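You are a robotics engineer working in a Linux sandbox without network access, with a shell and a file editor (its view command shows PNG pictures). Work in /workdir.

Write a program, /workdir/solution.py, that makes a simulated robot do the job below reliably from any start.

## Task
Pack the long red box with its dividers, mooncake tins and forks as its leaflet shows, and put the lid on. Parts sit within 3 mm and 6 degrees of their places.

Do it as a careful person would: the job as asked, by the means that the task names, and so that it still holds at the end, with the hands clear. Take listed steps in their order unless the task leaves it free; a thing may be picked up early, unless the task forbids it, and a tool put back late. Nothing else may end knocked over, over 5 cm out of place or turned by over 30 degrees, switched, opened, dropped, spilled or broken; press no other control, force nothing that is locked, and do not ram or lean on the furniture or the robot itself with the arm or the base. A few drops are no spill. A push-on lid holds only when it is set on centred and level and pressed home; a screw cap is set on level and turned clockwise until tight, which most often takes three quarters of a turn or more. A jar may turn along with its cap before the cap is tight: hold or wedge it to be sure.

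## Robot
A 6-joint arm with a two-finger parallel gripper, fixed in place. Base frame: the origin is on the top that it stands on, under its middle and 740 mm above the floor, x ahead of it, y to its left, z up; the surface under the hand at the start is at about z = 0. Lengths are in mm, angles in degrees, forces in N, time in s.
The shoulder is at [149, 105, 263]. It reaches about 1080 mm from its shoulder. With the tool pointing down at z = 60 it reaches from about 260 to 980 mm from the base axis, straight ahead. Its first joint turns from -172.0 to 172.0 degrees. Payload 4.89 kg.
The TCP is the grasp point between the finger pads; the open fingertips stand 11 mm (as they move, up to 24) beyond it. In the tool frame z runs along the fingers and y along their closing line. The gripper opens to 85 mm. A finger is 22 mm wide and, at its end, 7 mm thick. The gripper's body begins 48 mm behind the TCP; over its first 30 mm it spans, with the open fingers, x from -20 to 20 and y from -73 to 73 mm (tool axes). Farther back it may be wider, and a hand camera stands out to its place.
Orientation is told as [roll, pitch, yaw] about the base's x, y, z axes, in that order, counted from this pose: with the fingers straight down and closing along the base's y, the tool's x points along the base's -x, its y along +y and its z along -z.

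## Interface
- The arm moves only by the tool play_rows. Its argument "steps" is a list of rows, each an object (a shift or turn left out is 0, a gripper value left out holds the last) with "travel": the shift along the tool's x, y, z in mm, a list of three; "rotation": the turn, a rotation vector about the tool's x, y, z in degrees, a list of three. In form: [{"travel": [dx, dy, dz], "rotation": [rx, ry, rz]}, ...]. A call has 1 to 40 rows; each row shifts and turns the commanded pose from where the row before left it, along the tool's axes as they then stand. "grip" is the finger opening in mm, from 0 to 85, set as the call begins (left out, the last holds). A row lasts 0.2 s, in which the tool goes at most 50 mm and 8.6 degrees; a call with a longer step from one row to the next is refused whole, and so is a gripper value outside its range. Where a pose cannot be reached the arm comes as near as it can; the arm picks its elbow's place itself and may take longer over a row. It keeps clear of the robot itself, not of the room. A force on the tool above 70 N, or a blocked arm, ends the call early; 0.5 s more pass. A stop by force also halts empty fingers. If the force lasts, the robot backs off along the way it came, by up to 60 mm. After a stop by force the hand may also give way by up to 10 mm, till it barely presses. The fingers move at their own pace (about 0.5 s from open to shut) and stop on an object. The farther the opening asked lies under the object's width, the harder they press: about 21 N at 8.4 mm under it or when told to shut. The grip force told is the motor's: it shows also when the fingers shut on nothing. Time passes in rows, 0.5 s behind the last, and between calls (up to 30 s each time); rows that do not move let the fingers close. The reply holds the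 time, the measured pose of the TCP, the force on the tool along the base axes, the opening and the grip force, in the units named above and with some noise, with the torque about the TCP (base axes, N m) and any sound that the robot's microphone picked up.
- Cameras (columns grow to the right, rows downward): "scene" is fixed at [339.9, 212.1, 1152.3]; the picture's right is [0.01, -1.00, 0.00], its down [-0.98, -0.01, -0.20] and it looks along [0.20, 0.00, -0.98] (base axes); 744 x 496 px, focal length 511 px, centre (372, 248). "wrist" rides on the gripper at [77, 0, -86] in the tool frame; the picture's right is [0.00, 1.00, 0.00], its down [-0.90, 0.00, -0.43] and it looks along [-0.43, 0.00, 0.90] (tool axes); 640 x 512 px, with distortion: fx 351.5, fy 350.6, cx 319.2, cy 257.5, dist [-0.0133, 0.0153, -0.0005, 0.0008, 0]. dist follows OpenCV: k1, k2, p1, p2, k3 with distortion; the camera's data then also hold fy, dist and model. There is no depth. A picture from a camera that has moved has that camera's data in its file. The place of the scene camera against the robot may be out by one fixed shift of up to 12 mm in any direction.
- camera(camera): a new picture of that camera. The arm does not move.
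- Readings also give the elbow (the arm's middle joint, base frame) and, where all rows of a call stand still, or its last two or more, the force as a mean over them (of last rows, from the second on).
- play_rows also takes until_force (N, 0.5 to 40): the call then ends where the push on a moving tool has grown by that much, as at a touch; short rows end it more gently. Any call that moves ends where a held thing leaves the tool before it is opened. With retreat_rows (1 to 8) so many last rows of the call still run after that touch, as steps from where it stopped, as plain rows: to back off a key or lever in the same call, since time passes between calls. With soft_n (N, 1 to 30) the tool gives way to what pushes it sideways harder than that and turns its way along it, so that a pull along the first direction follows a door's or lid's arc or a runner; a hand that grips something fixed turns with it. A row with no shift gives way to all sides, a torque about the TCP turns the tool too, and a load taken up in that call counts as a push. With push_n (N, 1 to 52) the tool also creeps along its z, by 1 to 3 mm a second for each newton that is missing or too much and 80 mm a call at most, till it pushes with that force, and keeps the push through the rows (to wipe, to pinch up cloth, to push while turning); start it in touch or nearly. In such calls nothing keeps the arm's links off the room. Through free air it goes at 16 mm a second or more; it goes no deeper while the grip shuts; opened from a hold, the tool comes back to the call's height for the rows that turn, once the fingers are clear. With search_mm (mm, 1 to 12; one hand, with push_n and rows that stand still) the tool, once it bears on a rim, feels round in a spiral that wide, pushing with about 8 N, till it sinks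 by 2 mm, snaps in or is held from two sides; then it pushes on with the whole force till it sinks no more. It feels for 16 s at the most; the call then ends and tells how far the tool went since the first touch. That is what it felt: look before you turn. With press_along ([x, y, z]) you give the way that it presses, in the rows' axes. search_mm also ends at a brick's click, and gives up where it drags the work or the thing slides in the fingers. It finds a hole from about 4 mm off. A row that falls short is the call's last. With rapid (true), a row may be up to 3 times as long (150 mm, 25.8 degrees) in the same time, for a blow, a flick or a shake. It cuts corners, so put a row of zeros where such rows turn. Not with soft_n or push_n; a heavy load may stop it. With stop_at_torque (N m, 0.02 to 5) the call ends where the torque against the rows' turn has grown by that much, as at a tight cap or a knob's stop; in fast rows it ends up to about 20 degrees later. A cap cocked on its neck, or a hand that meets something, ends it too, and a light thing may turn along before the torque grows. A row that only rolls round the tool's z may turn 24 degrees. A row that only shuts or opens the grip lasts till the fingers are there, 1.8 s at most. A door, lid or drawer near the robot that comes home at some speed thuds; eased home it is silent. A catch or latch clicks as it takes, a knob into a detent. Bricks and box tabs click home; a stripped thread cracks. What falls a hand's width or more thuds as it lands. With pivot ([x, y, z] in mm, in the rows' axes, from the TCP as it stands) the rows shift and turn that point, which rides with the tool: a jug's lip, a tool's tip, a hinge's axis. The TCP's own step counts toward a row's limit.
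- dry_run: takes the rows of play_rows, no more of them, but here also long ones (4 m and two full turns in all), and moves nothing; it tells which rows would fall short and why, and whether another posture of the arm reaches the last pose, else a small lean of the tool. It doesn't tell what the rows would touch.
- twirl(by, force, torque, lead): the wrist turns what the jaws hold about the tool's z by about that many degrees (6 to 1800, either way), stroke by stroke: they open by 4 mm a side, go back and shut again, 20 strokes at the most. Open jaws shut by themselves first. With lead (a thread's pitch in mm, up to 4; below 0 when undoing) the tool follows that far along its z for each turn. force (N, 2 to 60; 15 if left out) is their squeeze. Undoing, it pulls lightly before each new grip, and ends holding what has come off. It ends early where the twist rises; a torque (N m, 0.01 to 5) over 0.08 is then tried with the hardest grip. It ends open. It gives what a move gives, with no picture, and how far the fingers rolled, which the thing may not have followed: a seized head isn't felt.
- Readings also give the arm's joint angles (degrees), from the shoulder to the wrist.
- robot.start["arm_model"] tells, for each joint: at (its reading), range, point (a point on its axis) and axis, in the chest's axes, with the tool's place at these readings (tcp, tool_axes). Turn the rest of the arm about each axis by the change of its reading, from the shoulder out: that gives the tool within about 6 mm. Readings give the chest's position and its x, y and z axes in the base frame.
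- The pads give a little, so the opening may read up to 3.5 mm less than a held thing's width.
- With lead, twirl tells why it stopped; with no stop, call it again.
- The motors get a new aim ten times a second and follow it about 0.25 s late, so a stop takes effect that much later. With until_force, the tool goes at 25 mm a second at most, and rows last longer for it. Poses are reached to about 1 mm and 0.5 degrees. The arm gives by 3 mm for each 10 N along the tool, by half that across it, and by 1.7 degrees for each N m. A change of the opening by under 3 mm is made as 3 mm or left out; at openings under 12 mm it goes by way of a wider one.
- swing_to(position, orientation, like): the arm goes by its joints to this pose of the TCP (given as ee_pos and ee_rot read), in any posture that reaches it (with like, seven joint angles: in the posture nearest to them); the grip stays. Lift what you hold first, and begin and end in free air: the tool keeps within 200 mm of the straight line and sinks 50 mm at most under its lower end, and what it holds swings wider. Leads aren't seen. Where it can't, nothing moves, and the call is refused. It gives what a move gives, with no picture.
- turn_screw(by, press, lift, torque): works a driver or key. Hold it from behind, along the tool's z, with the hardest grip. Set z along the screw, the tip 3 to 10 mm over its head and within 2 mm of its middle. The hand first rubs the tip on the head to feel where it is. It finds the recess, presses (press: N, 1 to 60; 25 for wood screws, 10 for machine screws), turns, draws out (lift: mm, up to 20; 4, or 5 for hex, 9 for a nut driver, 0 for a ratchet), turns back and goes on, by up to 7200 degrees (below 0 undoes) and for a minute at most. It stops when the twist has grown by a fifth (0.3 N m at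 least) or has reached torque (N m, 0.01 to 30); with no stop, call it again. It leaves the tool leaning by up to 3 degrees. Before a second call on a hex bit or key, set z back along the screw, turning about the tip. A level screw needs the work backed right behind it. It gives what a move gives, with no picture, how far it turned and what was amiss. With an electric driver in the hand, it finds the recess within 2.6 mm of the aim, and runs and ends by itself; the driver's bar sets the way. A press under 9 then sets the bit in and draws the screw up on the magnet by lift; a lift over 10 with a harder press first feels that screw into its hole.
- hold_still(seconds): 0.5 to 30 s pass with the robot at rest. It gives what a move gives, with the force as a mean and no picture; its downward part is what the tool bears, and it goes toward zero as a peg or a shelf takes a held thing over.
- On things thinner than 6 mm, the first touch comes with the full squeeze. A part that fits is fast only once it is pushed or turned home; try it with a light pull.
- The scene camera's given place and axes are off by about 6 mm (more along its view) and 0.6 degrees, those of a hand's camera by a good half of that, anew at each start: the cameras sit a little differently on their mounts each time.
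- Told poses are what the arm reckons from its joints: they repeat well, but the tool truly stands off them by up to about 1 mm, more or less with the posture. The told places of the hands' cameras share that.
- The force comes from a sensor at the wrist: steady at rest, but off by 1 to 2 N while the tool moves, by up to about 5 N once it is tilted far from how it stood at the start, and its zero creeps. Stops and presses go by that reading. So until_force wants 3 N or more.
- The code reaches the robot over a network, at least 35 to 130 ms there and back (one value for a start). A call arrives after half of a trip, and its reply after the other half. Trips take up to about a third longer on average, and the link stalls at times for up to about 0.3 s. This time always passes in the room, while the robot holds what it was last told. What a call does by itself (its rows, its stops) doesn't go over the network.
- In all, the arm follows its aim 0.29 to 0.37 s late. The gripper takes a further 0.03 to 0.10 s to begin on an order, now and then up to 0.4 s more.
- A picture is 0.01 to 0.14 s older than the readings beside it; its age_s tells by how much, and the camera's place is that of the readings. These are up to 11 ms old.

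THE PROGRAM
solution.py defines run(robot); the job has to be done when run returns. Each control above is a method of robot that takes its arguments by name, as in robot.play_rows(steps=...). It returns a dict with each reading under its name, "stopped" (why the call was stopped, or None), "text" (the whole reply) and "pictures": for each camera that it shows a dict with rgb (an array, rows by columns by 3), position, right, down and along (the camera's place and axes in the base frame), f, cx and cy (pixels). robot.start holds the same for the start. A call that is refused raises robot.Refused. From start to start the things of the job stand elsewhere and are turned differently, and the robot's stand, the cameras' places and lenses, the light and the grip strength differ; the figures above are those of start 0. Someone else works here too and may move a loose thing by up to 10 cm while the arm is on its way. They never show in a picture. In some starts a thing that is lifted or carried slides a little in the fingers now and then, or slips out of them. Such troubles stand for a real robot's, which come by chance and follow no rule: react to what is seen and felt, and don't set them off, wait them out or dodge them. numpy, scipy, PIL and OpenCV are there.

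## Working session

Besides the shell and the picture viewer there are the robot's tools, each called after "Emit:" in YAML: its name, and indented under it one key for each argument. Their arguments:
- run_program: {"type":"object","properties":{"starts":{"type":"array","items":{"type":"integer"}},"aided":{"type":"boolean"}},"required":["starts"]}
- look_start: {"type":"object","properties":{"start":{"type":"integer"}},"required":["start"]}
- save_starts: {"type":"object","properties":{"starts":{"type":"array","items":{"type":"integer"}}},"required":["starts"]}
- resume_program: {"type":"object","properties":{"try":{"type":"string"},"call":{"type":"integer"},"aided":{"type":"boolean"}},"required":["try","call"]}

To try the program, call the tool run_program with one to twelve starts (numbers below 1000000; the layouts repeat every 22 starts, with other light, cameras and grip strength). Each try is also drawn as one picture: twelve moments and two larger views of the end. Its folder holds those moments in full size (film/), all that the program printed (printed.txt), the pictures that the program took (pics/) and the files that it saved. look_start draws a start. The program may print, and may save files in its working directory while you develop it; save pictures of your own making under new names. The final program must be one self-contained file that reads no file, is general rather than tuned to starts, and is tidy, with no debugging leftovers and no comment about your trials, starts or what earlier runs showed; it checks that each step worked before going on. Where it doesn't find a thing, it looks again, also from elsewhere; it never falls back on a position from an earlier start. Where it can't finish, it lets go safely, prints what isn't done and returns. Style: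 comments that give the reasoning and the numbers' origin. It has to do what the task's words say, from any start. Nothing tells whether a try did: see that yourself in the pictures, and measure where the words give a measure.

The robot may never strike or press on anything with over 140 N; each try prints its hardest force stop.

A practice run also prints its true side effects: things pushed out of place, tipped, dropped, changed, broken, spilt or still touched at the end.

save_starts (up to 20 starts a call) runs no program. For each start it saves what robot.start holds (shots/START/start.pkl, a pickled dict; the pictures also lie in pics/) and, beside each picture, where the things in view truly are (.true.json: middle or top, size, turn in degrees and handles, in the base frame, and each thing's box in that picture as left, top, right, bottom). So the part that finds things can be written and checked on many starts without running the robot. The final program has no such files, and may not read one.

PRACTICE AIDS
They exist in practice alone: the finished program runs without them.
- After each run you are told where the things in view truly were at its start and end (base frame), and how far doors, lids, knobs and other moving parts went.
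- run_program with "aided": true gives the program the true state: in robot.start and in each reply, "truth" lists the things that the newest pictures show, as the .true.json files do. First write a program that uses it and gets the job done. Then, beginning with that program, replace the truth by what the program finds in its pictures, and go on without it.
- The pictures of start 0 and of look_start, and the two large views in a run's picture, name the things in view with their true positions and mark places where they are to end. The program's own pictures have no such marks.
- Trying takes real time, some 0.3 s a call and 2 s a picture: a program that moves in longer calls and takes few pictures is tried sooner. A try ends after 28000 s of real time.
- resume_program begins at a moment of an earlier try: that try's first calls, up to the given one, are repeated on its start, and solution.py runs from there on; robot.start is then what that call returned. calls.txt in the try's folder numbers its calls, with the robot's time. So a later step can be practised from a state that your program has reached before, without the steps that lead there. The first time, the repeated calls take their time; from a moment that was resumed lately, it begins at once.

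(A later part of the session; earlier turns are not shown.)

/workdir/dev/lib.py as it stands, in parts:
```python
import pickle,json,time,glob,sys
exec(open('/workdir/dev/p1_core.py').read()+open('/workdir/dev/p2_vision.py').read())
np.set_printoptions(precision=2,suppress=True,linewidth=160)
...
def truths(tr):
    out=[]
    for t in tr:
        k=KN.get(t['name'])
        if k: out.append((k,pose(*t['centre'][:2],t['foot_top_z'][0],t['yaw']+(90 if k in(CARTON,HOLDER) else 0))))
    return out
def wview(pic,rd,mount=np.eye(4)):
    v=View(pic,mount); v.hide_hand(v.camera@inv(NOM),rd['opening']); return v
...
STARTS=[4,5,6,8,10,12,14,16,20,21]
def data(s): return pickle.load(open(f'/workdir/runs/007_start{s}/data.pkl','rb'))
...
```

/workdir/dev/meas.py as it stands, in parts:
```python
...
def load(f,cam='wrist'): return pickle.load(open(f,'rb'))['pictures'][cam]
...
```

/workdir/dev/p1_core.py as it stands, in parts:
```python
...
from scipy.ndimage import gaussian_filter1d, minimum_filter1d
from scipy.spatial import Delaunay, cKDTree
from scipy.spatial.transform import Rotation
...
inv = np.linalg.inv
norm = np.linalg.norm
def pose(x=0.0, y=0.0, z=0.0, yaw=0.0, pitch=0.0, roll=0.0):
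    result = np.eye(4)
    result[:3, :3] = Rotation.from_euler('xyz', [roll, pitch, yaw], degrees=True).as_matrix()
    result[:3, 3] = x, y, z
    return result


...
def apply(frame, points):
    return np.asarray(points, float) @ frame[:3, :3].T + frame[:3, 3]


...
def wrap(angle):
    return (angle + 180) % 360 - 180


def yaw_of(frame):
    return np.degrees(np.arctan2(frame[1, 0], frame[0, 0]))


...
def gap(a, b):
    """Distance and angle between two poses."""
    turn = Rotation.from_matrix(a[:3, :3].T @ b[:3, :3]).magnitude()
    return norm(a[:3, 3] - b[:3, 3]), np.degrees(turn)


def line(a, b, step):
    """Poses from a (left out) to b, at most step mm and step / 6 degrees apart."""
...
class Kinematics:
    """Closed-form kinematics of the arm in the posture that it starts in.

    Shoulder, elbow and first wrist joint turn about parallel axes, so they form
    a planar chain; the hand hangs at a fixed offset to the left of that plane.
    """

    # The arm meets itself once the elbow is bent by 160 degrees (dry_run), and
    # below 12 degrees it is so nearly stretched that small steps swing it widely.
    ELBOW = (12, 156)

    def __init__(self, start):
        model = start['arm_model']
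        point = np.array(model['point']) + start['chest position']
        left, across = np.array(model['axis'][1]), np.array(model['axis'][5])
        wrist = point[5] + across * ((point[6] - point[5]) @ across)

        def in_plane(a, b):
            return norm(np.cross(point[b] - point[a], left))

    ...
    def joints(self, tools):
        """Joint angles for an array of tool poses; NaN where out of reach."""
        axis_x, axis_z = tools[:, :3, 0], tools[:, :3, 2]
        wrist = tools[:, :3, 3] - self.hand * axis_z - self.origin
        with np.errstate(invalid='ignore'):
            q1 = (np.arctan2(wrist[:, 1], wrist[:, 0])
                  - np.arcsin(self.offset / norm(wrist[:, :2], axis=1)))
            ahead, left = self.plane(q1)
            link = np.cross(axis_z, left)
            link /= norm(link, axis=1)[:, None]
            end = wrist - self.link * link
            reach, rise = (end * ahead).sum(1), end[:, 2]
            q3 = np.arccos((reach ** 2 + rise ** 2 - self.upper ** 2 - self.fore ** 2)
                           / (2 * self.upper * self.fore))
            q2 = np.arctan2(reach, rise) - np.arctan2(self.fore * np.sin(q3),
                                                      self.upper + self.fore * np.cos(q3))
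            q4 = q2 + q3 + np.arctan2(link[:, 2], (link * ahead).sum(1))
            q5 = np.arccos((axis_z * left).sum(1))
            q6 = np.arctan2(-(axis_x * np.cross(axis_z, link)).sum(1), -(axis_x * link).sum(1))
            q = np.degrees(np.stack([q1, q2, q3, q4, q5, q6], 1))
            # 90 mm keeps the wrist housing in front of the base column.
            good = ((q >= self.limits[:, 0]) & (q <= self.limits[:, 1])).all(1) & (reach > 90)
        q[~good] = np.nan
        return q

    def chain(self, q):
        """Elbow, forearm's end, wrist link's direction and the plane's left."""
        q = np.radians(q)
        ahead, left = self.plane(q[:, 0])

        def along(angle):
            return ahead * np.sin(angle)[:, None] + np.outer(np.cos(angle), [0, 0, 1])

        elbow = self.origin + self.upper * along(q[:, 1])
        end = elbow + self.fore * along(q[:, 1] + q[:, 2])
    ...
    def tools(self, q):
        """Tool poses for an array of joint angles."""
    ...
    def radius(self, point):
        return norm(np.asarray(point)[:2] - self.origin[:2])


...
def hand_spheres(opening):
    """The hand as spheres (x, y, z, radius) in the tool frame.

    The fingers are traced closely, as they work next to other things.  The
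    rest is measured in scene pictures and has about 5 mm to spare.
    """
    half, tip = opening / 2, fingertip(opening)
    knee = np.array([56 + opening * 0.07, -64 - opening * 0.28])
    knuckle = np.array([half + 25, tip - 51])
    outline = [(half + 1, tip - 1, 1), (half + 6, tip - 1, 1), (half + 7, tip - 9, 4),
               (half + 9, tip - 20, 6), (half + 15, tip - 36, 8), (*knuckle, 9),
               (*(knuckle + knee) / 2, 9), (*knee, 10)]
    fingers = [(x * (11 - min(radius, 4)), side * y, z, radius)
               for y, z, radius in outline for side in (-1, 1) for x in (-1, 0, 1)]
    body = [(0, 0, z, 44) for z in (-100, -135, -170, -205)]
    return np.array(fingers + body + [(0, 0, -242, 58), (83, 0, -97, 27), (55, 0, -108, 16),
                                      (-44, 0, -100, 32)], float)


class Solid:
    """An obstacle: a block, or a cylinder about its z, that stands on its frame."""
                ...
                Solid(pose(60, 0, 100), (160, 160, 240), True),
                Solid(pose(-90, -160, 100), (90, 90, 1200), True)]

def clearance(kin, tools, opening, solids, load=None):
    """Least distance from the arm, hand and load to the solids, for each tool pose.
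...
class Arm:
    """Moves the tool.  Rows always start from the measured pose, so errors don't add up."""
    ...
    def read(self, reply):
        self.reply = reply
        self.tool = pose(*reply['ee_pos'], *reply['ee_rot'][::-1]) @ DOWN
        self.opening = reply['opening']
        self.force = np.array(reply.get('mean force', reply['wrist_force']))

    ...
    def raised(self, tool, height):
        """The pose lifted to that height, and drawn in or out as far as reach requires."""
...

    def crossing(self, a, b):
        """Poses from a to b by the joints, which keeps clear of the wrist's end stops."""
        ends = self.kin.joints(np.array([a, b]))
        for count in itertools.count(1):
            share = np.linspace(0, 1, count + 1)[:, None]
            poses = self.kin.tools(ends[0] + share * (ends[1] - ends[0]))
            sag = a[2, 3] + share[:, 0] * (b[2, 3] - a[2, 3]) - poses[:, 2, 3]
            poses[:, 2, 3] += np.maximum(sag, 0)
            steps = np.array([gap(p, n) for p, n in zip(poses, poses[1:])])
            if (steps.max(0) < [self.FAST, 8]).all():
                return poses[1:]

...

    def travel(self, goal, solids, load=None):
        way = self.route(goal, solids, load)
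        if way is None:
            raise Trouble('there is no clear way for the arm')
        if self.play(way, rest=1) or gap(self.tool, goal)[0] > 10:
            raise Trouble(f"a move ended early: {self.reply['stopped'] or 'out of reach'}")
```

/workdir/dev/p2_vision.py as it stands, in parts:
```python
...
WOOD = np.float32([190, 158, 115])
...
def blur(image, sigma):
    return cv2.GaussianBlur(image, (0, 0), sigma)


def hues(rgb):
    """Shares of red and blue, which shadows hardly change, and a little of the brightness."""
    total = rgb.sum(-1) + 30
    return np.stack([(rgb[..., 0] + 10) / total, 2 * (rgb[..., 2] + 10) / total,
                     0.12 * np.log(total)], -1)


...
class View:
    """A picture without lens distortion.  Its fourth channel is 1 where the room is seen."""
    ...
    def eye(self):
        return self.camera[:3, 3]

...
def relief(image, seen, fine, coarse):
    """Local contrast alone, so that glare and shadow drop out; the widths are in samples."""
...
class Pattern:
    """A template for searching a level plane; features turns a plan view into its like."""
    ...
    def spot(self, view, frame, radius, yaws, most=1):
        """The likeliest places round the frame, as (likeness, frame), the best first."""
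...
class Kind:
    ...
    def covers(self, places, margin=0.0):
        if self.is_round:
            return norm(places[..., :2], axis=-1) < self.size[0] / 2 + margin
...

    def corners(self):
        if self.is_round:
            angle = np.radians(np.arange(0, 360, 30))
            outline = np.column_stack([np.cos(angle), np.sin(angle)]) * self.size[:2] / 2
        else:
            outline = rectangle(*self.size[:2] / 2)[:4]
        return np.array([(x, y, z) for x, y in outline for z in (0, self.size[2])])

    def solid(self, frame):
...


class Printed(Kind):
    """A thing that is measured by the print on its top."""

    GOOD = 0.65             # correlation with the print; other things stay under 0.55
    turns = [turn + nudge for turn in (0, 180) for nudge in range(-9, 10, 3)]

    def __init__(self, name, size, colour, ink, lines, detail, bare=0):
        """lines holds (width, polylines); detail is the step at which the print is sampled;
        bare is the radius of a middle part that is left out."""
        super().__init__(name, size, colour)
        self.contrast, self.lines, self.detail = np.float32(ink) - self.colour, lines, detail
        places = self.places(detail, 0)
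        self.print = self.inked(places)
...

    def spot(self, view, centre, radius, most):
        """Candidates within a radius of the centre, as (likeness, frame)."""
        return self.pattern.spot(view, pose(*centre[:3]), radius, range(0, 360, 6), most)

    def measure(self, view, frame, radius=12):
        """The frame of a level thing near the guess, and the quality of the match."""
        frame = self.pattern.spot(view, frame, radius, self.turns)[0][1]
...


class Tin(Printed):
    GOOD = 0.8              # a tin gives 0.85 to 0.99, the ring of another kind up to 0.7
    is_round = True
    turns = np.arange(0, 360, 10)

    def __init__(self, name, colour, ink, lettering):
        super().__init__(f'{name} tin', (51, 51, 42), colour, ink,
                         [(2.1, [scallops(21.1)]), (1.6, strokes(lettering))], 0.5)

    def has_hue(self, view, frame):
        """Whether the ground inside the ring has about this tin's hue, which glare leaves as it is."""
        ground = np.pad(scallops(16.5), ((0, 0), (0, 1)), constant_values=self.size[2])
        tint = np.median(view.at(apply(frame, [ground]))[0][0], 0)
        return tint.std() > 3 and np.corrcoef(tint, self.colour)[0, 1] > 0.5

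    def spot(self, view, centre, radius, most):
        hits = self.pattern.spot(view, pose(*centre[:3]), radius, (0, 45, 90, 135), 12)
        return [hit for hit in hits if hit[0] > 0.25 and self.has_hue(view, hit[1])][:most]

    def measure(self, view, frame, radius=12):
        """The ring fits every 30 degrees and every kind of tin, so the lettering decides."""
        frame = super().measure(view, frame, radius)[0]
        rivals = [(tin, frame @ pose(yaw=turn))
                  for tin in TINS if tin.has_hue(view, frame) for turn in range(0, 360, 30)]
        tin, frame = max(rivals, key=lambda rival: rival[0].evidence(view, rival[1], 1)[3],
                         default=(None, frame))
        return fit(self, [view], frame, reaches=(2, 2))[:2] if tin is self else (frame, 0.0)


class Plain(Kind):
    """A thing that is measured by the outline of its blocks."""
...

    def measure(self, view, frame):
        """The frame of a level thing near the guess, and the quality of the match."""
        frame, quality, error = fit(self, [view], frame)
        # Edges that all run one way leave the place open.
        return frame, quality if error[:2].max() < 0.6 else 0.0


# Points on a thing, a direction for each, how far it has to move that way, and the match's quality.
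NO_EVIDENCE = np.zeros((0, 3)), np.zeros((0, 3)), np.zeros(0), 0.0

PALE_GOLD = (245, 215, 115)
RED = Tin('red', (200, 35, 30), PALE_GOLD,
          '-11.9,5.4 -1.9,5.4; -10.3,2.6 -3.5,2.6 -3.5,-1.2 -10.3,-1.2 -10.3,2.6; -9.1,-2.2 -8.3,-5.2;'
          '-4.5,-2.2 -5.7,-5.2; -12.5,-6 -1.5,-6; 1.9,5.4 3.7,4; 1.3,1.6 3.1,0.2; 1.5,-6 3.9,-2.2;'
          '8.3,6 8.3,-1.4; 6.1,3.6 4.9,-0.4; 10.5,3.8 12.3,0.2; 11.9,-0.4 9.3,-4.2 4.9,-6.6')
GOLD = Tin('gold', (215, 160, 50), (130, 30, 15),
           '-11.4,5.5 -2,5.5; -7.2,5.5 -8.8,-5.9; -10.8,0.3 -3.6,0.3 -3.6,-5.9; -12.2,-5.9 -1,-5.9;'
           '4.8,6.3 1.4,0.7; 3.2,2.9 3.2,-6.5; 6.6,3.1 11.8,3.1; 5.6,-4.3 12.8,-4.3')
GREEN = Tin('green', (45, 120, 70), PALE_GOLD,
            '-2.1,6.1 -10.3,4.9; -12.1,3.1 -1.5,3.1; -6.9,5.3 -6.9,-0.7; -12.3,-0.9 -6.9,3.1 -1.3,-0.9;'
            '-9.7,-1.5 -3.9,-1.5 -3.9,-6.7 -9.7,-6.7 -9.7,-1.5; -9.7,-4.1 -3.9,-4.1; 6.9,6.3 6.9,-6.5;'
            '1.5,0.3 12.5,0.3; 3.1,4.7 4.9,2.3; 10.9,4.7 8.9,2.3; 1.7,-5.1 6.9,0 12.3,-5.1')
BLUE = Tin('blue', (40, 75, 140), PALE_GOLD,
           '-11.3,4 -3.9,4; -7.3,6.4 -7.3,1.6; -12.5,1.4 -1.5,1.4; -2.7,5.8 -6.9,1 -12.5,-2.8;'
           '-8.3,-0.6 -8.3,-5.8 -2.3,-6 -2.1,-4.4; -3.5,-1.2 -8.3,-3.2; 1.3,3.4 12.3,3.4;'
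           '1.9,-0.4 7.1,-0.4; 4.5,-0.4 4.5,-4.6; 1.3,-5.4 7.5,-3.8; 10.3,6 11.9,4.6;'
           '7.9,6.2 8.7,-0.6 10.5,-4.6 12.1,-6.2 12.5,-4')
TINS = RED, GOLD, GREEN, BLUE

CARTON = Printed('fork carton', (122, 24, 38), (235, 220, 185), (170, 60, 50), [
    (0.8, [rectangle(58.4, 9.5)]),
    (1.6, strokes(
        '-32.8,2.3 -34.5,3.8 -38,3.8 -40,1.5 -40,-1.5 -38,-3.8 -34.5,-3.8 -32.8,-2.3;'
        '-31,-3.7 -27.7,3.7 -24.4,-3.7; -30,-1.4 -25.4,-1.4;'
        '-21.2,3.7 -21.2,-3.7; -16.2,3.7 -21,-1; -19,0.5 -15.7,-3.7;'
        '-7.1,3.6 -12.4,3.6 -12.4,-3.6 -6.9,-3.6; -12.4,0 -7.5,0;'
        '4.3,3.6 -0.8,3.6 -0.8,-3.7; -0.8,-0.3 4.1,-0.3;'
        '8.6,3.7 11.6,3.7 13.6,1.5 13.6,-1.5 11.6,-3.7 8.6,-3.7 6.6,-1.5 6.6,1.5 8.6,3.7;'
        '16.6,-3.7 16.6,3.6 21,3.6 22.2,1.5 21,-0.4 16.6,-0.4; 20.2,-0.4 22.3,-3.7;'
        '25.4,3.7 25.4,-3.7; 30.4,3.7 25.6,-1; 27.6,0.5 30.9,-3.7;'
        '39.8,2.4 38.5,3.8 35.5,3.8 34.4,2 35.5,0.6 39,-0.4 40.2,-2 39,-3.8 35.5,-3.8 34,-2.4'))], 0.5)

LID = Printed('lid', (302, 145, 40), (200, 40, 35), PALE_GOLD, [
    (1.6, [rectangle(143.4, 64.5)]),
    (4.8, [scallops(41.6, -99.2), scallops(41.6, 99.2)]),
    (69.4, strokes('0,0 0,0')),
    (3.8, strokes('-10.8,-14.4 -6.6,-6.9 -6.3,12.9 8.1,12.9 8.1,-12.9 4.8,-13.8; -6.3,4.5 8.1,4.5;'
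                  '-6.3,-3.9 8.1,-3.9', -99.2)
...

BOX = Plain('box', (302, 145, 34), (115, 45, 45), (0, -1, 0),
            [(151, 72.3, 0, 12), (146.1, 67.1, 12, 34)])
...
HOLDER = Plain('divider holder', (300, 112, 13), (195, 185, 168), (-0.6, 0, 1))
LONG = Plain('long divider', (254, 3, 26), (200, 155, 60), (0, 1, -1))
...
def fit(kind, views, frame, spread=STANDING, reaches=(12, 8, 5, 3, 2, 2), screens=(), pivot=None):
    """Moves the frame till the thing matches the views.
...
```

```bash
cd /workdir/dev; cat > v6.py <<'E'
from lib import *
d=data(4); kin=Kinematics(d['start']); print(kin.origin,kin.upper,kin.fore,kin.link,kin.offset,kin.hand)
Q=np.array([[-105.8,-2,138],[-122.6,-25,152],[-109.5,20,130],[-113.3,35,100],[27,-40,122],[32,-25,140],[30.3,-30,150],[45,-15,140]])
Q=np.column_stack([Q,Q[:,1]+Q[:,2],np.full(8,90),np.zeros(8)])
el,end,link,left=kin.chain(Q); M=np.array([-90,-160,0])
for i in range(8):
    ah=np.cross(left[i],[0,0,1]); m=M-kin.origin
    print('mast ahead,left',round(m@ah),round(m@left[i]),'elbow',round((el[i]-kin.origin)@ah),round(el[i,2]),'end',round((end[i]-kin.origin)@ah),round(end[i,2]))
E
python v6.py; cd ..; python - <<'E'
import cv2
a=cv2.imread('shots/5/pics/000_scene.png'); b=cv2.imread('shots/20/pics/000_scene.png')
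cv2.imwrite('/tmp/m.png',np.hstack([a,b]) if 0 else cv2.hconcat([a,b]))
E
```

```text
[ 60.1   0.  262.9] 425.04256041383036 391.9622108632742 99.928331683576 134.01831 242.09003932257679
mast ahead,left 195 -101 elbow -15 688 end 257 406
mast ahead,left 216 -40 elbow -180 648 end 133 412
mast ahead,left 201 -88 elbow 145 662 end 341 323
mast ahead,left 206 -75 elbow 244 611 end 521 334
mast ahead,left -206 -74 elbow -273 589 end 115 643
mast ahead,left -212 -56 elbow -180 648 end 176 482
mast ahead,left -210 -62 elbow -213 631 end 127 435
mast ahead,left -219 -7 elbow -110 673 end 211 449
```

```bash
cd /workdir/dev; cat > ex6.py <<'E'
import re,pickle
def rows_of(last,poses):
    rows=[]
    for t in poses:
        s=inv(last)@t; rows.append({'travel':s[:3,3].tolist(),'rotation':Rotation.from_matrix(s[:3,:3]).as_rotvec(degrees=True).tolist()}); last=t
    return rows
def run(robot):
    arm=Arm(robot); kin=arm.kin; q0=kin.joints(arm.tool[None])[0]
    out=[]
    cases=[(q2,q3,-85,-145) for q2 in (-40,-30,-20,-10,0,10,20,30,40,50,60) for q3 in (60,80,100,115,130,143,154)]+[(q2,q3,0,60) for q2 in (-55,-45,-35,-28,-22,-17) for q3 in (100,120,140,154)]
    for q2,q3,a,b in cases:
        qa=np.array([a,q2,q3,q2+q3,90,0.])
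        T=kin.tools(qa[None])
        if not 30<T[0,2,3]<450 or np.isnan(kin.joints(T)).any(): continue
        Q=np.vstack([np.linspace(q0,qa,10)[1:],np.linspace(qa,[b,*qa[1:]],31)[1:]])
        r=robot.dry_run(steps=rows_of(arm.tool,kin.tools(Q)))
        w=r.get('would fall short'); m=re.search(r'\(row (\d+): ([^;]*); short by ([\d.]+) mm',str(w))
        if m:
            k=int(m.group(1))-1; lim=Q[k,0]-np.sign(b-a)*np.degrees(float(m.group(3))/kin.radius(T[0,:3,3]))
            out.append((q2,q3,lim,k,m.group(2)))
        else: out.append((q2,q3,None,-1,''))
    pickle.dump(out,open('mast.pkl','wb'))
E
cat p1_core.py ex6.py > ../solution.py
```

```text
(no output)
```

Emit:
run_program:
  starts: [4]
  aided: true

```text
start 4: the program ran to its end; ended at 5 s after 55 calls; force stops 0; side effects: none; picture: runs/010_start4/film.png
truly, at the start (base frame, mm): long red box middle [396.0, -155.0, 17.0], turned 7.0 degrees; long gold divider middle [190.0, -375.0, 18.0], turned -87.0 degrees; short gold divider middle [152.0, -302.0, 18.0], turned -87.0 degrees; short gold divider middle [158.0, -452.0, 18.0], turned -87.0 degrees; short gold divider middle [123.0, -453.0, 18.0], turned -87.0 degrees; fork carton middle [45.0, -398.0, 19.0], turned -9.0 degrees; red mooncake tin middle [665.0, -465.0, 21.0], turned -116.0 degrees; red mooncake tin middle [648.0, -237.0, 21.0], turned 2.0 degrees; gold mooncake tin middle [743.0, -71.0, 21.0], turned -147.0 degrees; gold mooncake tin middle [789.0, -369.0, 21.0], turned -41.0 degrees; green mooncake tin middle [514.0, -316.0, 21.0], turned -114.0 degrees; green mooncake tin middle [757.0, -459.0, 21.0], turned 61.0 degrees; blue mooncake tin middle [939.0, -368.0, 21.0], turned -101.0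 degrees; blue mooncake tin middle [699.0, -580.0, 21.0], turned -2.0 degrees; long red lid middle [398.0, -449.0, 32.0], turned 177.0 degrees; divider holder middle [148.0, -377.0, 7.0], turned -177.0 degrees
truly, at the end (base frame, mm): long red box middle [396.0, -155.0, 17.0], turned 7.0 degrees; long gold divider middle [190.0, -375.0, 18.0], turned -87.0 degrees; short gold divider middle [152.0, -302.0, 18.0], turned -87.0 degrees; short gold divider middle [158.0, -452.0, 18.0], turned -87.0 degrees; short gold divider middle [123.0, -453.0, 18.0], turned -87.0 degrees; fork carton middle [45.0, -398.0, 19.0], turned -9.0 degrees; red mooncake tin middle [665.0, -465.0, 21.0], turned -116.0 degrees; red mooncake tin middle [648.0, -237.0, 21.0], turned 2.0 degrees; gold mooncake tin middle [743.0, -71.0, 21.0], turned -147.0 degrees; gold mooncake tin middle [789.0, -369.0, 21.0], turned -41.0 degrees; green mooncake tin middle [514.0, -316.0, 21.0], turned -114.0 degrees; green mooncake tin middle [757.0, -459.0, 21.0], turned 61.0 degrees; blue mooncake tin middle [939.0, -368.0, 21.0], turned -101.0 degrees; blue mooncake tin middle [699.0, -580.0, 21.0], turned -2.0 degrees; long red lid middle [398.0, -449.0, 32.0], turned 177.0 degrees; divider holder middle [148.0, -377.0, 7.0], turned -177.0 degrees
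```

```bash
cd /workdir/dev; cat > v6.py <<'E'
from lib import *
d=data(4); kin=Kinematics(d['start'])
for q2,q3,lim,k,why in pickle.load(open('../runs/010_start4/mast.pkl','rb')):
    if lim is None: print(q2,q3,None); continue
    el,end,link,left=kin.chain(np.array([[lim,q2,q3,q2+q3,90,0]])); M=np.array([-90,-160,0]); i=0
    ah=np.cross(left[i],[0,0,1]); m=M-kin.origin
    e,n=(el[i]-kin.origin)@ah,(end[i]-kin.origin)@ah; t=(m@ah-e)/(n-e)
    print(q2,q3,round(lim,1),k,why[-6:],'mast',round(m@ah),round(m@left[i]),'elbow',round(e),round(el[i,2]),'end',round(n),round(end[i,2]),'t',round(t,2),'z',round(el[i,2]+t*(end[i,2]-el[i,2])))
E
python v6.py
```

```text
-40 115 -138.7 36 s body mast 218 21 elbow -273 589 end 105 690 t 1.3 z 720
-40 130 -138.3 35 s body mast 218 20 elbow -273 589 end 119 589 t 1.25 z 589
-40 143 -138.3 35 s body mast 219 20 elbow -273 589 end 109 500 t 1.29 z 475
-30 115 -110.3 21 s body mast 202 -85 elbow -213 631 end 178 665 t 1.06 z 667
-30 130 -110.7 22 s body mast 203 -84 elbow -213 631 end 173 563 t 1.08 z 558
-30 143 -115.8 24 s body mast 209 -66 elbow -213 631 end 148 478 t 1.17 z 452
-30 154 -138.1 35 s body mast 219 19 elbow -213 631 end 112 412 t 1.33 z 340
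-20 115 -106.7 20 s body mast 196 -98 elbow -145 662 end 245 628 t 0.88 z 632
-20 130 -107.7 20 s body mast 198 -94 elbow -145 662 end 223 528 t 0.93 z 537
-20 143 -110.1 21 s body mast 202 -86 elbow -145 662 end 183 449 t 1.06 z 437
-20 154 -122.2 27 s body mast 215 -42 elbow -145 662 end 137 390 t 1.28 z 314
-10 100 -109.4 21 s body mast 201 -88 elbow -74 681 end 318 681 t 0.7 z 681
-10 115 -108.1 20 s body mast 199 -93 elbow -74 681 end 305 580 t 0.72 z 608
-10 130 -106.1 19 s body mast 195 -100 elbow -74 681 end 266 486 t 0.79 z 526
-10 143 -107.8 20 s body mast 198 -94 elbow -74 681 end 213 414 t 0.95 z 428
-10 154 -114.2 23 s body mast 207 -71 elbow -74 681 end 157 364 t 1.22 z 294
0 100 -114.7 24 s body mast 208 -69 elbow 0 688 end 386 620 t 0.54 z 651
0 115 -114.7 24 s body mast 208 -69 elbow 0 688 end 355 522 t 0.59 z 591
0 130 -109.1 21 s body mast 200 -89 elbow 0 688 end 300 436 t 0.67 z 520
0 143 -106.0 19 s body mast 195 -100 elbow 0 688 end 236 375 t 0.83 z 429
0 154 -111.5 22 s body mast 204 -81 elbow 0 688 end 172 336 t 1.19 z 270
10 80 -114.4 23 s body mast 208 -71 elbow 74 681 end 466 681 t 0.34 z 681
10 100 -114.4 23 s body mast 208 -71 elbow 74 681 end 442 547 t 0.36 z 633
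10 115 -114.6 23 s body mast 208 -70 elbow 74 681 end 395 457 t 0.42 z 588
10 130 -114.8 24 s body mast 208 -69 elbow 74 681 end 326 381 t 0.53 z 521
10 143 -106.5 19 s body mast 196 -98 elbow 74 681 end 252 332 t 0.69 z 441
10 154 -109.0 21 s body mast 200 -90 elbow 74 681 end 182 305 t 1.17 z 241
20 80 -108.5 20 s body mast 199 -92 elbow 145 662 end 531 594 t 0.14 z 653
20 100 -108.5 20 s body mast 199 -91 elbow 145 662 end 485 466 t 0.16 z 631
20 115 -108.8 21 s body mast 200 -91 elbow 145 662 end 423 385 t 0.2 z 608
20 130 -109.8 21 s body mast 201 -87 elbow 145 662 end 341 323 t 0.29 z 565
20 143 -108.1 20 s body mast 199 -93 elbow 145 662 end 260 287 t 0.47 z 488
20 154 -106.8 20 s body mast 197 -97 elbow 145 662 end 186 272 t 1.25 z 175
30 60 -111.6 22 s body mast 204 -81 elbow 213 631 end 604 631 t -0.02 z 631
30 80 -111.8 22 s body mast 204 -80 elbow 213 631 end 581 497 t -0.02 z 634
30 100 -111.4 22 s body mast 204 -82 elbow 213 631 end 513 379 t -0.03 z 638
30 115 -111.0 22 s body mast 203 -83 elbow 213 631 end 437 310 t -0.04 z 644
40 60 -115.6 24 s body mast 209 -66 elbow 273 589 end 659 520 t -0.17 z 600
40 80 -115.8 24 s body mast 209 -65 elbow 273 589 end 613 393 t -0.19 z 625
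40 100 -116.4 24 s body mast 210 -63 elbow 273 589 end 525 288 t -0.25 z 664
50 60 -130.1 31 s body mast 219 -12 elbow 326 536 end 694 402 t -0.29 z 575
50 80 -133.4 33 s body mast 219 1 elbow 326 536 end 626 284 t -0.35 z 625
60 60 None
-35 120 28.6 23 s body mast -208 -69 elbow -244 611 end 147 645 t 0.09 z 614
-35 140 28.5 23 s body mast -208 -69 elbow -244 611 end 135 510 t 0.09 z 602
-35 154 28.1 23 s body mast -208 -70 elbow -244 611 end 99 421 t 0.11 z 591
-28 120 30.9 24 s body mast -211 -60 elbow -200 638 end 192 625 t -0.03 z 639
-28 140 31.2 24 s body mast -211 -59 elbow -200 638 end 164 491 t -0.03 z 643
-28 154 31.1 24 s body mast -211 -59 elbow -200 638 end 118 408 t -0.04 z 647
-22 120 34.2 26 s body mast -214 -48 elbow -159 657 end 229 602 t -0.14 z 665
-22 140 34.6 26 s body mast -214 -47 elbow -159 657 end 187 473 t -0.16 z 686
-22 154 35.4 26 s body mast -215 -44 elbow -159 657 end 132 395 t -0.19 z 707
-17 120 46.5 32 s body mast -219 -1 elbow -124 669 end 258 581 t -0.25 z 691
-17 140 47.0 32 s body mast -219 1 elbow -124 669 end 204 456 t -0.29 z 731
-17 154 52.3 35 s body mast -218 21 elbow -124 669 end 143 383 t -0.35 z 770
```

```bash
cd /workdir/dev; cat > v6.py <<'E'
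from lib import *
from scipy.optimize import least_squares
d=data(4); kin=Kinematics(d['start'])
Q=np.array([[lim,q2,q3,q2+q3,90,0] for q2,q3,lim,k,why in pickle.load(open('../runs/010_start4/mast.pkl','rb')) if lim is not None and lim>-135])
el,end,link,left=kin.chain(Q)
def res(x,side=0):
    M=x[:2]
    def D(p): return norm(p[:,:2]-M,axis=1)
    mid=np.min([D(el+(end-el)*t) for t in np.linspace(0,1,21)],0)-x[2]
    e=np.min([D(el+(end-el)*t) for t in (0,.1,.2)],0)-x[3]
    n=np.min([D(el+(end-el)*t) for t in (.7,.8,.9,1)],0)-x[4]
    return np.min([mid,e,n],0)
r=least_squares(res,[-85,-165,60,70,85]); print(r.x); print(r.fun)
E
python v6.py
```

```text
[ -85.38 -169.33   62.55   82.77   85.58]
[ -1.68  -1.25   2.97   5.2    3.29  -3.02   4.87  -4.38   1.52   7.32   1.39  -0.09  -2.85 -15.39  -3.48   7.88  -2.5    0.04   0.42  -0.47 -15.07   5.82
   0.79   3.06   1.63   0.73   0.43   2.25   6.41  -9.69 -10.43  -8.92  -7.73  -0.94  -1.7   -3.57  19.62  20.37  -3.54  -3.39  -1.88 -11.24 -12.25 -11.83
  -1.81  -2.46  -4.02  16.54  16.44  16.58]
```

```bash
cd /workdir/dev
python - <<'E'
s=open('p1_core.py').read()
s=s.replace('''    ELBOW = (12, 156)
''','''    ELBOW = (12, 156)
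    MAST = np.array([-85, -169])    # the axis of the robot's own mast
''')
s=s.replace('''            good = ((q >= self.limits[:, 0]) & (q <= self.limits[:, 1])).all(1) & (reach > 90)
        q[~good] = np.nan
        return q
''','''            good = ((q >= self.limits[:, 0]) & (q <= self.limits[:, 1])).all(1) & (reach > 90)
        q[~good | self.meets_mast(q)] = np.nan
        return q

    def meets_mast(self, q):
        """The distances are where dry_run refuses; the forearm is thickest at its ends."""
        elbow, end, _, left = self.chain(q)
        share = np.linspace(0, 1, 11)
        forearm = elbow[:, None, :2] + share[:, None] * (end - elbow)[:, None, :2]
        least = np.interp(share, (0.2, 0.3, 0.6, 0.7), (87, 70, 70, 94))
        return ((norm(forearm - self.MAST, axis=2) < least).any(1)
                | (norm((elbow + 60 * left)[:, :2] - self.MAST, axis=1) < 112))
''')
s=s.replace('''    outline = [(half + 1, tip - 1, 1), (half + 6, tip - 1, 1), (half + 7, tip - 9, 4),
               (half + 9, tip - 20, 6), (half + 15, tip - 36, 8), (*knuckle, 9),
               (*(knuckle + knee) / 2, 9), (*knee, 10)]''','''    outline = [(half + 1, tip - 1, 1), (half + 6, tip - 1, 1), (half + 6, tip - 9, 4),
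               (half + 8, tip - 19, 6), (half + 10, tip - 30, 6), (half + 15, tip - 41, 8),
               (*knuckle, 9), (*(knuckle + knee) / 2, 9), (*knee, 10)]''')
s=s.replace("Solid(pose(-90, -160, 100), (90, 90, 1200), True)]","Solid(pose(*Kinematics.MAST, 100), (90, 90, 1200), True)]")
a=s.index("    def crossing(self, a, b):"); b=s.index("    def travel(self, goal")
s=s[:a]+'''    def crossing(self, a, b, bow):
        """Poses from a to b, turned as the joints would, which avoids the wrist's end stops.

        With bow 0 the TCP goes straight; with 1 it follows the joints' arc round the base.
        """
        ends = self.kin.joints(np.array([a, b]))
        count = max(1, int(gap(a, b)[0] / self.FAST))
        while True:
            share = np.linspace(0, 1, count + 1)[:, None]
            poses = self.kin.tools(ends[0] + share * (ends[1] - ends[0]))
            straight = a[:3, 3] + share * (b[:3, 3] - a[:3, 3])
            poses[:, :3, 3] = straight + [bow, bow, 0] * (poses[:, :3, 3] - straight)
            longest = (np.array([gap(p, n) for p, n in zip(poses, poses[1:])]) / [self.FAST, 8]).max()
            if longest <= 1:
                return poses[1:]
            count = int(count * longest) + 1

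    def route(self, goal, solids, load=None):
        """The lowest clear way up, across and down to the goal, or None.

        Low is best: a thing that slips out then has the least way to fall.
        """
        start = self.tool

        def room(poses):
            return clearance(self.kin, poses, max(self.opening, 0), solids, load)

        # Where an end lies closer to something than the margin, the way only must not get worse.
        need = np.minimum(room(np.array([start, goal])) - 1, self.MARGIN)
        for height in np.arange(min(start[2, 3], goal[2, 3]), 520, 15):
            a, b = self.raised(start, height), self.raised(goal, height)
            if a is None or b is None:
                continue
            up, down = line(start, a, 25), line(b, goal, 25)
            if room(up).min() < need[0] or room(down).min() < need[1]:
                continue
            # Only a short crossing may be as tight as its ends.
            least = max(need.min(), 1) if gap(a, b)[0] < 60 else self.MARGIN
            for bow in (0, 0.5, 1):
                across = self.crossing(a, b, bow)
                between = np.concatenate([line(p, n, 15) for p, n in zip([a, *across], across)])
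                if room(between).min() >= least:
                    # Each leg's last pose is repeated, as the lagging arm would cut the corner.
                    legs = (start, up), (a, across), (b, down)
                    return [p for first, leg in legs if max(gap(first, leg[-1])) > 0.05 or len(leg) > 1
                            for p in (*leg, leg[-1])]
        return None

'''+s[b:]
s=s.replace("from scipy.spatial import Delaunay, cKDTree","from scipy.spatial import ConvexHull, cKDTree")
open('p1_core.py','w').write(s)

s=open('p2_vision.py').read()
s+='''

def stereo(views):
    """Points of the room that neighbouring views agree on, found by sweeping through depth."""
    def grain(view):
        light = np.log(view.image[..., :3].sum(2) + 40)
        # A hidden pixel gets a value that matches nothing.
        return np.where(cv2.erode(view.image[..., 3], np.ones((7, 7))) > 0.95,
                        blur(light, 0.8) - blur(light, 3), 9).astype(np.float32)

    first, own = views[0], grain(views[0])
    others = [(inv(view.camera) @ first.camera, grain(view)) for view in views[1:]]
    # Inverse depths from 1100 mm to 170 mm, one pixel of shift apart.
    step = 1 / (first.focal * max(norm(seen[:3, 3]) for seen, _ in others))
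    nearness = np.arange(1 / 1100, 1 / 170, step)
    costs = np.zeros((len(nearness), *own.shape), np.float32)
    for cost, near in zip(costs, nearness):
        for seen, other in others:
            warp = first.lens @ (seen[:3, :3] + np.outer(seen[:3, 3], [0, 0, near])) @ inv(first.lens)
            moved = cv2.warpPerspective(other, warp, own.shape[::-1], borderValue=9,
                                        flags=cv2.INTER_LINEAR | cv2.WARP_INVERSE_MAP)
            cost += cv2.blur(np.abs(moved - own), (7, 7)) / len(others)
    texture = cv2.blur(np.abs(own), (7, 7))
    row, column = np.nonzero((texture > 0.012) & (texture < 0.4) & (np.abs(own) > 0.7 * texture))
    costs, index = costs[:, row, column], np.arange(len(row))
    best = np.clip(costs.argmin(0), 1, len(nearness) - 2)
    a, b, c = (costs[best + k, index] for k in (-1, 0, 1))
    costs[np.abs(np.arange(len(nearness))[:, None] - best) < 3] = 9
    # A match counts if it is close, and far better than at any other depth.
    sure = (b < 0.5 * texture[row, column]) & (b < 0.55 * costs.min(0)) & (np.maximum(a, c) < 0.5)
    near = nearness[best] + step * np.clip((a - c) / (2 * (np.maximum(a, c) - b) + 1e-9), -1, 1)
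    rays = np.column_stack([column, row, np.ones(len(row))]) @ inv(first.lens).T
    return apply(first.camera, (rays / near[:, None])[sure])
'''
open('p2_vision.py','w').write(s)
E
cat > v7.py <<'E'
from lib import *
for s in range(24):
    st=pickle.load(open(f'../shots/{s}/start.pkl','rb')); v=View(st['pictures']['scene'])
    T=truths(json.load(open(f'../shots/{s}/pics/000_scene.true.json'))['things'])
    c=v.eye-v.camera[:3,2]*v.eye[2]/v.camera[2,2]
    t0=time.time(); o=f'{s:2d} {[round(norm(f[:2,3]-c[:2])) for k,f in T if k in (BOX,LID,LONG)]} {max(round(norm(f[:2,3]-c[:2])) for k,f in T)} '
    for k in (HOLDER,)+TINS:
        H=k.spot(v,c,750,3)
        tt=[f for kk,f in T if kk is k]
        if k is HOLDER: tt=[f@pose(0,-42) for kk,f in T if kk is LONG]
        o+=k.name[:3]+':'
        for sc,f in H:
            e=min([norm(f[:2,3]-t[:2,3]) for t in tt]+[999])
            o+=f'{sc*100:.0f}'+(f'({e:.0f})' if e<65 else 'x')+' '
        o+='|'
    print(o,round(time.time()-t0,1))
E
python v7.py
```

```text
 0 [123, 420, 244] 494 div:57x 55x 55x |red:91(8) 80(8) 38x |gol:70(9) 64(7) 31x |gre:80(7) 79(7) |blu:86(8) 81(7) | 2.0
 1 [218, 251, 125] 463 div:57x 55x 55x |red:80(7) 78(6) 36x |gol:82(8) 65(7) 32x |gre:89(9) 81(9) |blu:76(7) 73(5) | 2.0
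 2 [208, 333, 146] 443 div:62x 61x 56x |red:86(11) 82(13) 34x |gol:75(12) 70(11) 37x |gre:82(13) 80(10) |blu:88(12) 79(11) | 2.0
 3 [106, 360, 203] 446 div:60x 58x 58x |red:77(12) 74(11) 38x |gol:70(12) 63(12) 32x |gre:80(13) 79(12) |blu:76(12) 75(12) | 2.0
 4 [208, 319, 159] 465 div:60x 59x 54x |red:90(13) 77(15) 39x |gol:66(14) 65(13) 31x |gre:82(15) 78(13) |blu:89(16) 76(16) | 2.0
 5 [202, 375, 192] 463 div:59x 58x 44x |red:68(32) 63(33) 35x |gol:54(29) 46(28) 32x |gre:68(25) |blu:59(38) | 2.0
 6 [160, 331, 100] 490 div:59x 54x 54x |red:64(8) 64(8) 38x |gol:73(9) 68(7) 37x |gre:75(7) 69(8) |blu:58(8) | 2.0
 7 [112, 309, 230] 442 div:57(13) 56x 54x |red:78(6) 77(7) 35x |gol:72(8) 71(7) 33x |gre:82(7) 79(7) |blu:79(5) 79(10) | 2.0
 8 [101, 342, 262] 461 div:63x 60x 58x |red:78(12) 78(13) 32x |gol:84(12) 69(12) 32x |gre:84(14) 79(12) |blu:87(12) 76(13) | 2.0
 9 [163, 314, 171] 408 div:79x 75x 67x |red:87(11) 80(11) 39x |gol:68(12) 66(12) 45x |gre:81(10) 79(13) |blu:83(12) 75(14) | 2.0
10 [152, 321, 181] 447 div:60x 54x 53x |red:84(15) 76(17) 39x |gol:83(18) 76(15) 35x |gre:78(17) 76(15) |blu:90(15) 74(18) | 2.0
11 [265, 389, 206] 475 div:64x 63x 56x |red:79(12) 77(13) 37x |gol:81(12) 67(13) 35x |gre:83(13) 81(13) |blu:84(13) 77(13) | 2.0
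12 [156, 291, 106] 453 div:59x 55x 55x |red:86(14) 77(14) 38x |gol:76(15) 75(14) 35x |gre:81(15) 78(15) |blu:80(15) 76(14) | 2.0
13 [154, 337, 166] 429 div:58x 57x 56x |red:73(19) 54(17) 38x |gol:70(15) 69(13) 33x |gre:81(15) 76(17) |blu:78(13) 75(17) | 2.1
14 [106, 300, 183] 454 div:60x 56x 53x |red:82(12) 78(14) 36x |gol:84(13) 75(14) 33x |gre:81(13) 79(12) |blu:84(13) 76(13) | 2.1
15 [205, 251] 534 div:57x 56x 54x |red:79(20) 78(21) 34x |gol:73(21) 73(20) 36x |gre:90(18) 86(21) |blu:89(19) 81(21) | 2.1
16 [250, 298, 63] 438 div:60x 52x 50x |red:81(10) 79(9) 33x |gol:67(10) 63(7) 34x |gre:82(8) 78(8) |blu:86(9) 73(8) | 2.0
17 [149, 362, 272] 446 div:59x 59x 54x |red:81(5) 78(4) 38x |gol:74(3) 64(6) 31x |gre:76(5) 69(6) |blu:79(6) 72(5) | 2.0
18 [182, 265, 129] 460 div:60x 54x 51x |red:78(9) 54(12) 39x |gol:79(10) 68(9) 33x |gre:76(8) 67(11) |blu:77(8) 77(7) | 2.0
19 [127, 303, 215] 441 div:58x 55x 53x |red:87(9) 76(8) 38x |gol:71(9) 68(9) 32x |gre:87(8) 83(8) |blu:80(8) 76(8) | 2.0
20 [237, 338, 161] 469 div:61x 59x 57x |red:77(12) 71(16) 34x |gol:81(9) 75(13) 40x |gre:76(13) 75(12) |blu:77(10) 73(11) | 2.0
21 [159, 298, 154] 426 div:64x 58x 55x |red:83(8) 78(5) 38x |gol:75(6) 63(6) 35x |gre:82(6) 77(7) 34x |blu:91(7) 75(6) 33x | 2.1
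22 [207, 354, 113] 428 div:56x 55x 55x |red:89(13) 76(15) 35x |gol:64(12) 63(11) 37x |gre:79(11) 76(13) |blu:83(12) 81(15) | 2.1
23 [255, 245, 87] 469 div:66(6) 54x 53x |red:75(6) 72(4) 32x |gol:81(8) 67(6) 33x |gre:78(9) 71(9) 36x |blu:74(5) 69(6) 35x | 2.1
```

```bash
cd /workdir/dev; python - <<'E'
s=open('p2_vision.py').read()
# generic spot in Kind
s=s.replace('''    def corners(self):
''','''    def spot(self, view, centre, radius, most):
        """Candidates within a radius of the centre and on its level, as (likeness, frame)."""
        return self.pattern.spot(view, pose(*centre), radius, self.yaws, most)

    def corners(self):
''')
s=s.replace('''    def spot(self, view, centre, radius, most):
        """Candidates within a radius of the centre, as (likeness, frame)."""
        return self.pattern.spot(view, pose(*centre[:3]), radius, range(0, 360, 6), most)

''','')
s=s.replace("    turns = [turn + nudge","    yaws = range(0, 360, 6)\n    turns = [turn + nudge")
s=s.replace("    turns = np.arange(0, 360, 10)\n","    yaws = 0, 45, 90, 135\n    turns = range(0, 360, 10)\n")
s=s.replace('''        hits = self.pattern.spot(view, pose(*centre[:3]), radius, (0, 45, 90, 135), 12)
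        return [hit for hit in hits if hit[0] > 0.25 and self.has_hue(view, hit[1])][:most]''','''        return [(likeness, frame) for likeness, frame in super().spot(view, centre, radius, 12)
                if likeness > 0.25 and self.has_hue(view, frame)][:most]''')
a=s.index('''    def spot(self, view, centre, radius, most):
        """Candidates within a radius: where'''); b=s.index("    def measure(self, view, frame):\n")
s=s[:a]+s[b:]
s=s.replace('''        return frame, quality if error[:2].max() < 0.6 else 0.0
''','''        return frame, quality if error[:2].max() < 0.6 else 0.0


class Box(Plain):
    yaws = range(0, 180, 6)

    def __init__(self):
        super().__init__('box', (302, 145, 34), (115, 45, 45), (0, -1, 0),
                         [(151, 72.3, 0, 12), (146.1, 67.1, 12, 34)])
        portrait = np.where(self.covers(self.places(5, 12))[..., None], self.colour, WOOD)
        self.pattern = Pattern(hues(portrait),
                               lambda rgb, seen: hues(np.where(seen[..., None], rgb, WOOD)), 22, 5)


def gold_lines(kind, lines, level, step):
    """A pattern of dividers; lines holds the middle (x, y) and the length of each."""
    places = kind.places(step, 14)
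    drawn = np.float32(sum((np.abs(places - (x, y)) < (length / 2, 3)).all(-1) for x, y, length in lines))
    return Pattern(relief(drawn, np.ones_like(drawn), 1.2, 4),
                   lambda rgb, seen: relief((rgb[..., 1] - rgb[..., 2]) / 400, seen, 0.8, 4), level, step)


class Divider(Plain):
    yaws = range(0, 180, 2)

    def __init__(self, name, length):
        super().__init__(name, (length, 3, 26), (200, 155, 60), (0, 1, -1))
        self.pattern = gold_lines(self, [(0, 0, length)], 20, 2)


class Holder(Kind):
    """The tray that the dividers stand in; it is known by them."""

    yaws = range(0, 360, 3)

    def __init__(self, slots):
        super().__init__('divider holder', (300, 112, 13), (195, 185, 168))
        self.slots = [(kind, pose(x, y, 5)) for kind, x, y in slots]
        self.pattern = gold_lines(self, [(x, y, kind.size[0]) for kind, x, y in slots], 23, 4)
''')
a=s.index("BOX = Plain("); b=s.index("\n\n# ---",a)
s=s[:a]+'''BOX = Box()
PARTITION = 112.8           # x of the wall between the box's main bay and its fork bay
LONG, SHORT = Divider('long divider', 254), Divider('short divider', 128)
HOLDER = Holder([(LONG, 0, 42), (SHORT, -75, 7), (SHORT, 75, 7), (SHORT, 75, -28)])
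'''+s[b:]
open('p2_vision.py','w').write(s)
E
cat > v7.py <<'E'
from lib import *
def test(v,T,r):
    c=v.eye-v.camera[:3,2]*v.eye[2]/v.camera[2,2]; o=''; t0=time.time()
    H=HOLDER.spot(v,c,r,2)
    tt=[f@pose(0,-42) for kk,f in T if kk is LONG]
    for sc,f in H:
        e=min([norm(f[:2,3]-t[:2,3]) for t in tt]+[999])
        o+=f'{sc*100:.0f}'+(f'({e:.0f},{wrap(yaw_of(f)-yaw_of(tt[0])):.0f})' if e<65 else 'x')+' '
    return o+f'{time.time()-t0:.1f}s',H
for s in range(24):
    st=pickle.load(open(f'../shots/{s}/start.pkl','rb')); v=View(st['pictures']['scene'])
    T=truths(json.load(open(f'../shots/{s}/pics/000_scene.true.json'))['things'])
    print(s,test(v,T,600)[0],end=' | ')
M=pickle.load(open('/tmp/mounts.pkl','rb'))
for s in STARTS:
    d=data(s); print(); print(s,end=' ')
    for sh in d['shots']:
        if sh['name'] in('o_hold','hold'):
            v=wview(sh['pic'],sh['reading'],M[s]); T=truths(sh['truth']); o,H=test(v,T,400); print(o,end=' ')
            for k,sl in HOLDER.slots:
                f=H[0][1]@sl; g,q,err=fit(k,[v],f,screens=[HOLDER.solid(H[0][1])]); t=min([t for kk,t in T if kk is k],key=lambda t:norm(t[:2,3]-g[:2,3]))
                e=(inv(t)@g)[:2,3]; print(f'{q:.2f}({e[0]:.1f},{e[1]:.1f})',end=' ')
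            print('|',end=' ')
E
python v7.py
```

```text
0 75(15,0) 43x 0.6s | 1 45(5,1) 40x 0.6s | 2 77(17,1) 43x 0.6s | 3 73(12,1) 40x 0.6s | 4 80(13,0) 43x 0.6s | 5 70(16,0) 43x 0.6s | 6 70(10,2) 45x 0.6s | 7 70(13,-1) 40x 0.6s | 8 81(16,-1) 48x 0.6s | 9 78(21,1) 44x 0.6s | 10 73(14,1) 40x 0.6s | 11 75(13,1) 44x 0.6s | 12 53(19,2) 41x 0.5s | 13 76(21,-0) 54x 0.5s | 14 71(10,-1) 40x 0.5s | 15 42x 42x 0.6s | 16 67(13,-2) 42x 0.6s | 17 74(10,-1) 45x 0.6s | 18 78(12,-1) 40x 0.6s | 19 73(11,-1) 43x 0.5s | 20 70(14,-2) 44x 0.6s | 21 75(3,0) 41x 0.6s | 22 71(25,0) 39x 0.6s | 23 69(2,1) 40x 0.6s | 
4 72(2,0) 28x 0.3s 0.95(0.7,1.0) 1.00(0.7,-0.2) 1.00(-0.0,2.1) 1.00(1.2,2.1) | 78(1,0) 28x 0.3s 0.96(0.2,-0.3) 0.97(-0.4,-1.4) 1.00(0.4,0.9) 1.00(1.2,1.1) | 
5 66(6,0) 36x 0.3s 0.97(2.4,-0.2) 1.00(2.5,0.2) 0.97(2.4,-0.2) 1.00(3.1,-0.2) | 58(2,0) 35x 0.3s 0.93(1.3,0.8) 0.87(1.1,0.9) 0.98(1.9,0.6) 0.91(1.7,0.7) | 
6 73(2,-1) 40x 0.3s 0.99(-0.3,-0.2) 0.93(0.6,1.2) 0.98(-1.1,-1.0) 1.00(-1.2,-1.3) | 58(3,-1) 43x 0.3s 1.00(-0.2,0.5) 1.00(-0.6,1.8) 0.97(-0.8,-0.3) 0.97(-0.8,-0.6) | 
8 60(1,2) 42x 0.3s 0.97(1.5,-0.1) 1.00(1.4,-1.0) 1.00(0.9,0.7) 1.00(1.6,0.5) | 77(2,2) 33x 0.3s 0.96(0.9,-0.4) 1.00(1.3,-1.4) 1.00(1.5,0.3) 1.00(1.7,0.2) | 
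10 69(1,1) 28x 0.3s 0.96(-0.6,0.6) 1.00(-1.0,0.3) 0.97(-1.1,-0.1) 0.97(-1.8,-0.2) | 77(3,1) 32x 0.3s 0.95(-0.6,-0.9) 1.00(-0.9,-1.4) 1.00(-0.0,-1.6) 1.00(-0.8,-1.7) | 
12 59(1,2) 34x 0.3s 1.00(-0.4,1.6) 1.00(-0.5,-0.2) 0.71(11.6,0.9) 0.95(-0.1,0.6) | 76(3,2) 30x 0.3s 0.94(-1.2,0.7) 1.00(-1.1,-0.2) 0.98(-1.0,1.3) 0.98(-0.1,1.0) | 
14 61(3,-1) 34x 0.3s 0.97(1.4,1.9) 1.00(2.0,1.3) 0.97(0.8,2.2) 0.95(1.3,2.0) | 75(2,-1) 25x 0.3s 0.94(0.8,0.4) 0.93(2.1,-0.0) 0.95(0.5,0.6) 0.93(0.8,0.4) | 
16 62(1,1) 28x 0.3s 0.96(1.1,0.7) 1.00(1.3,0.1) 0.88(3.1,-0.3) 0.95(0.0,-0.3) | 72(2,1) 28x 0.3s 0.96(0.7,-0.8) 1.00(0.7,-0.1) 1.00(1.1,-0.7) 1.00(0.5,-0.7) | 
20 62(4,1) 34x 0.3s 0.95(1.1,1.0) 0.98(0.3,0.8) 1.00(0.1,0.4) 1.00(-0.3,0.3) | 62(5,1) 40x 0.3s 0.98(0.4,0.8) 0.90(-0.2,0.5) 0.97(-0.4,0.1) 0.97(-0.2,0.1) | 
21 60(3,0) 33x 0.3s 1.00(-0.2,0.1) 1.00(-0.6,0.9) 0.80(3.1,-0.8) 0.90(-1.4,-2.4) | 67(6,0) 30x 0.3s 0.92(-1.8,-0.0) 0.95(-2.3,0.6) 0.80(-1.1,-0.9) 0.89(-2.1,-0.9) | 
```

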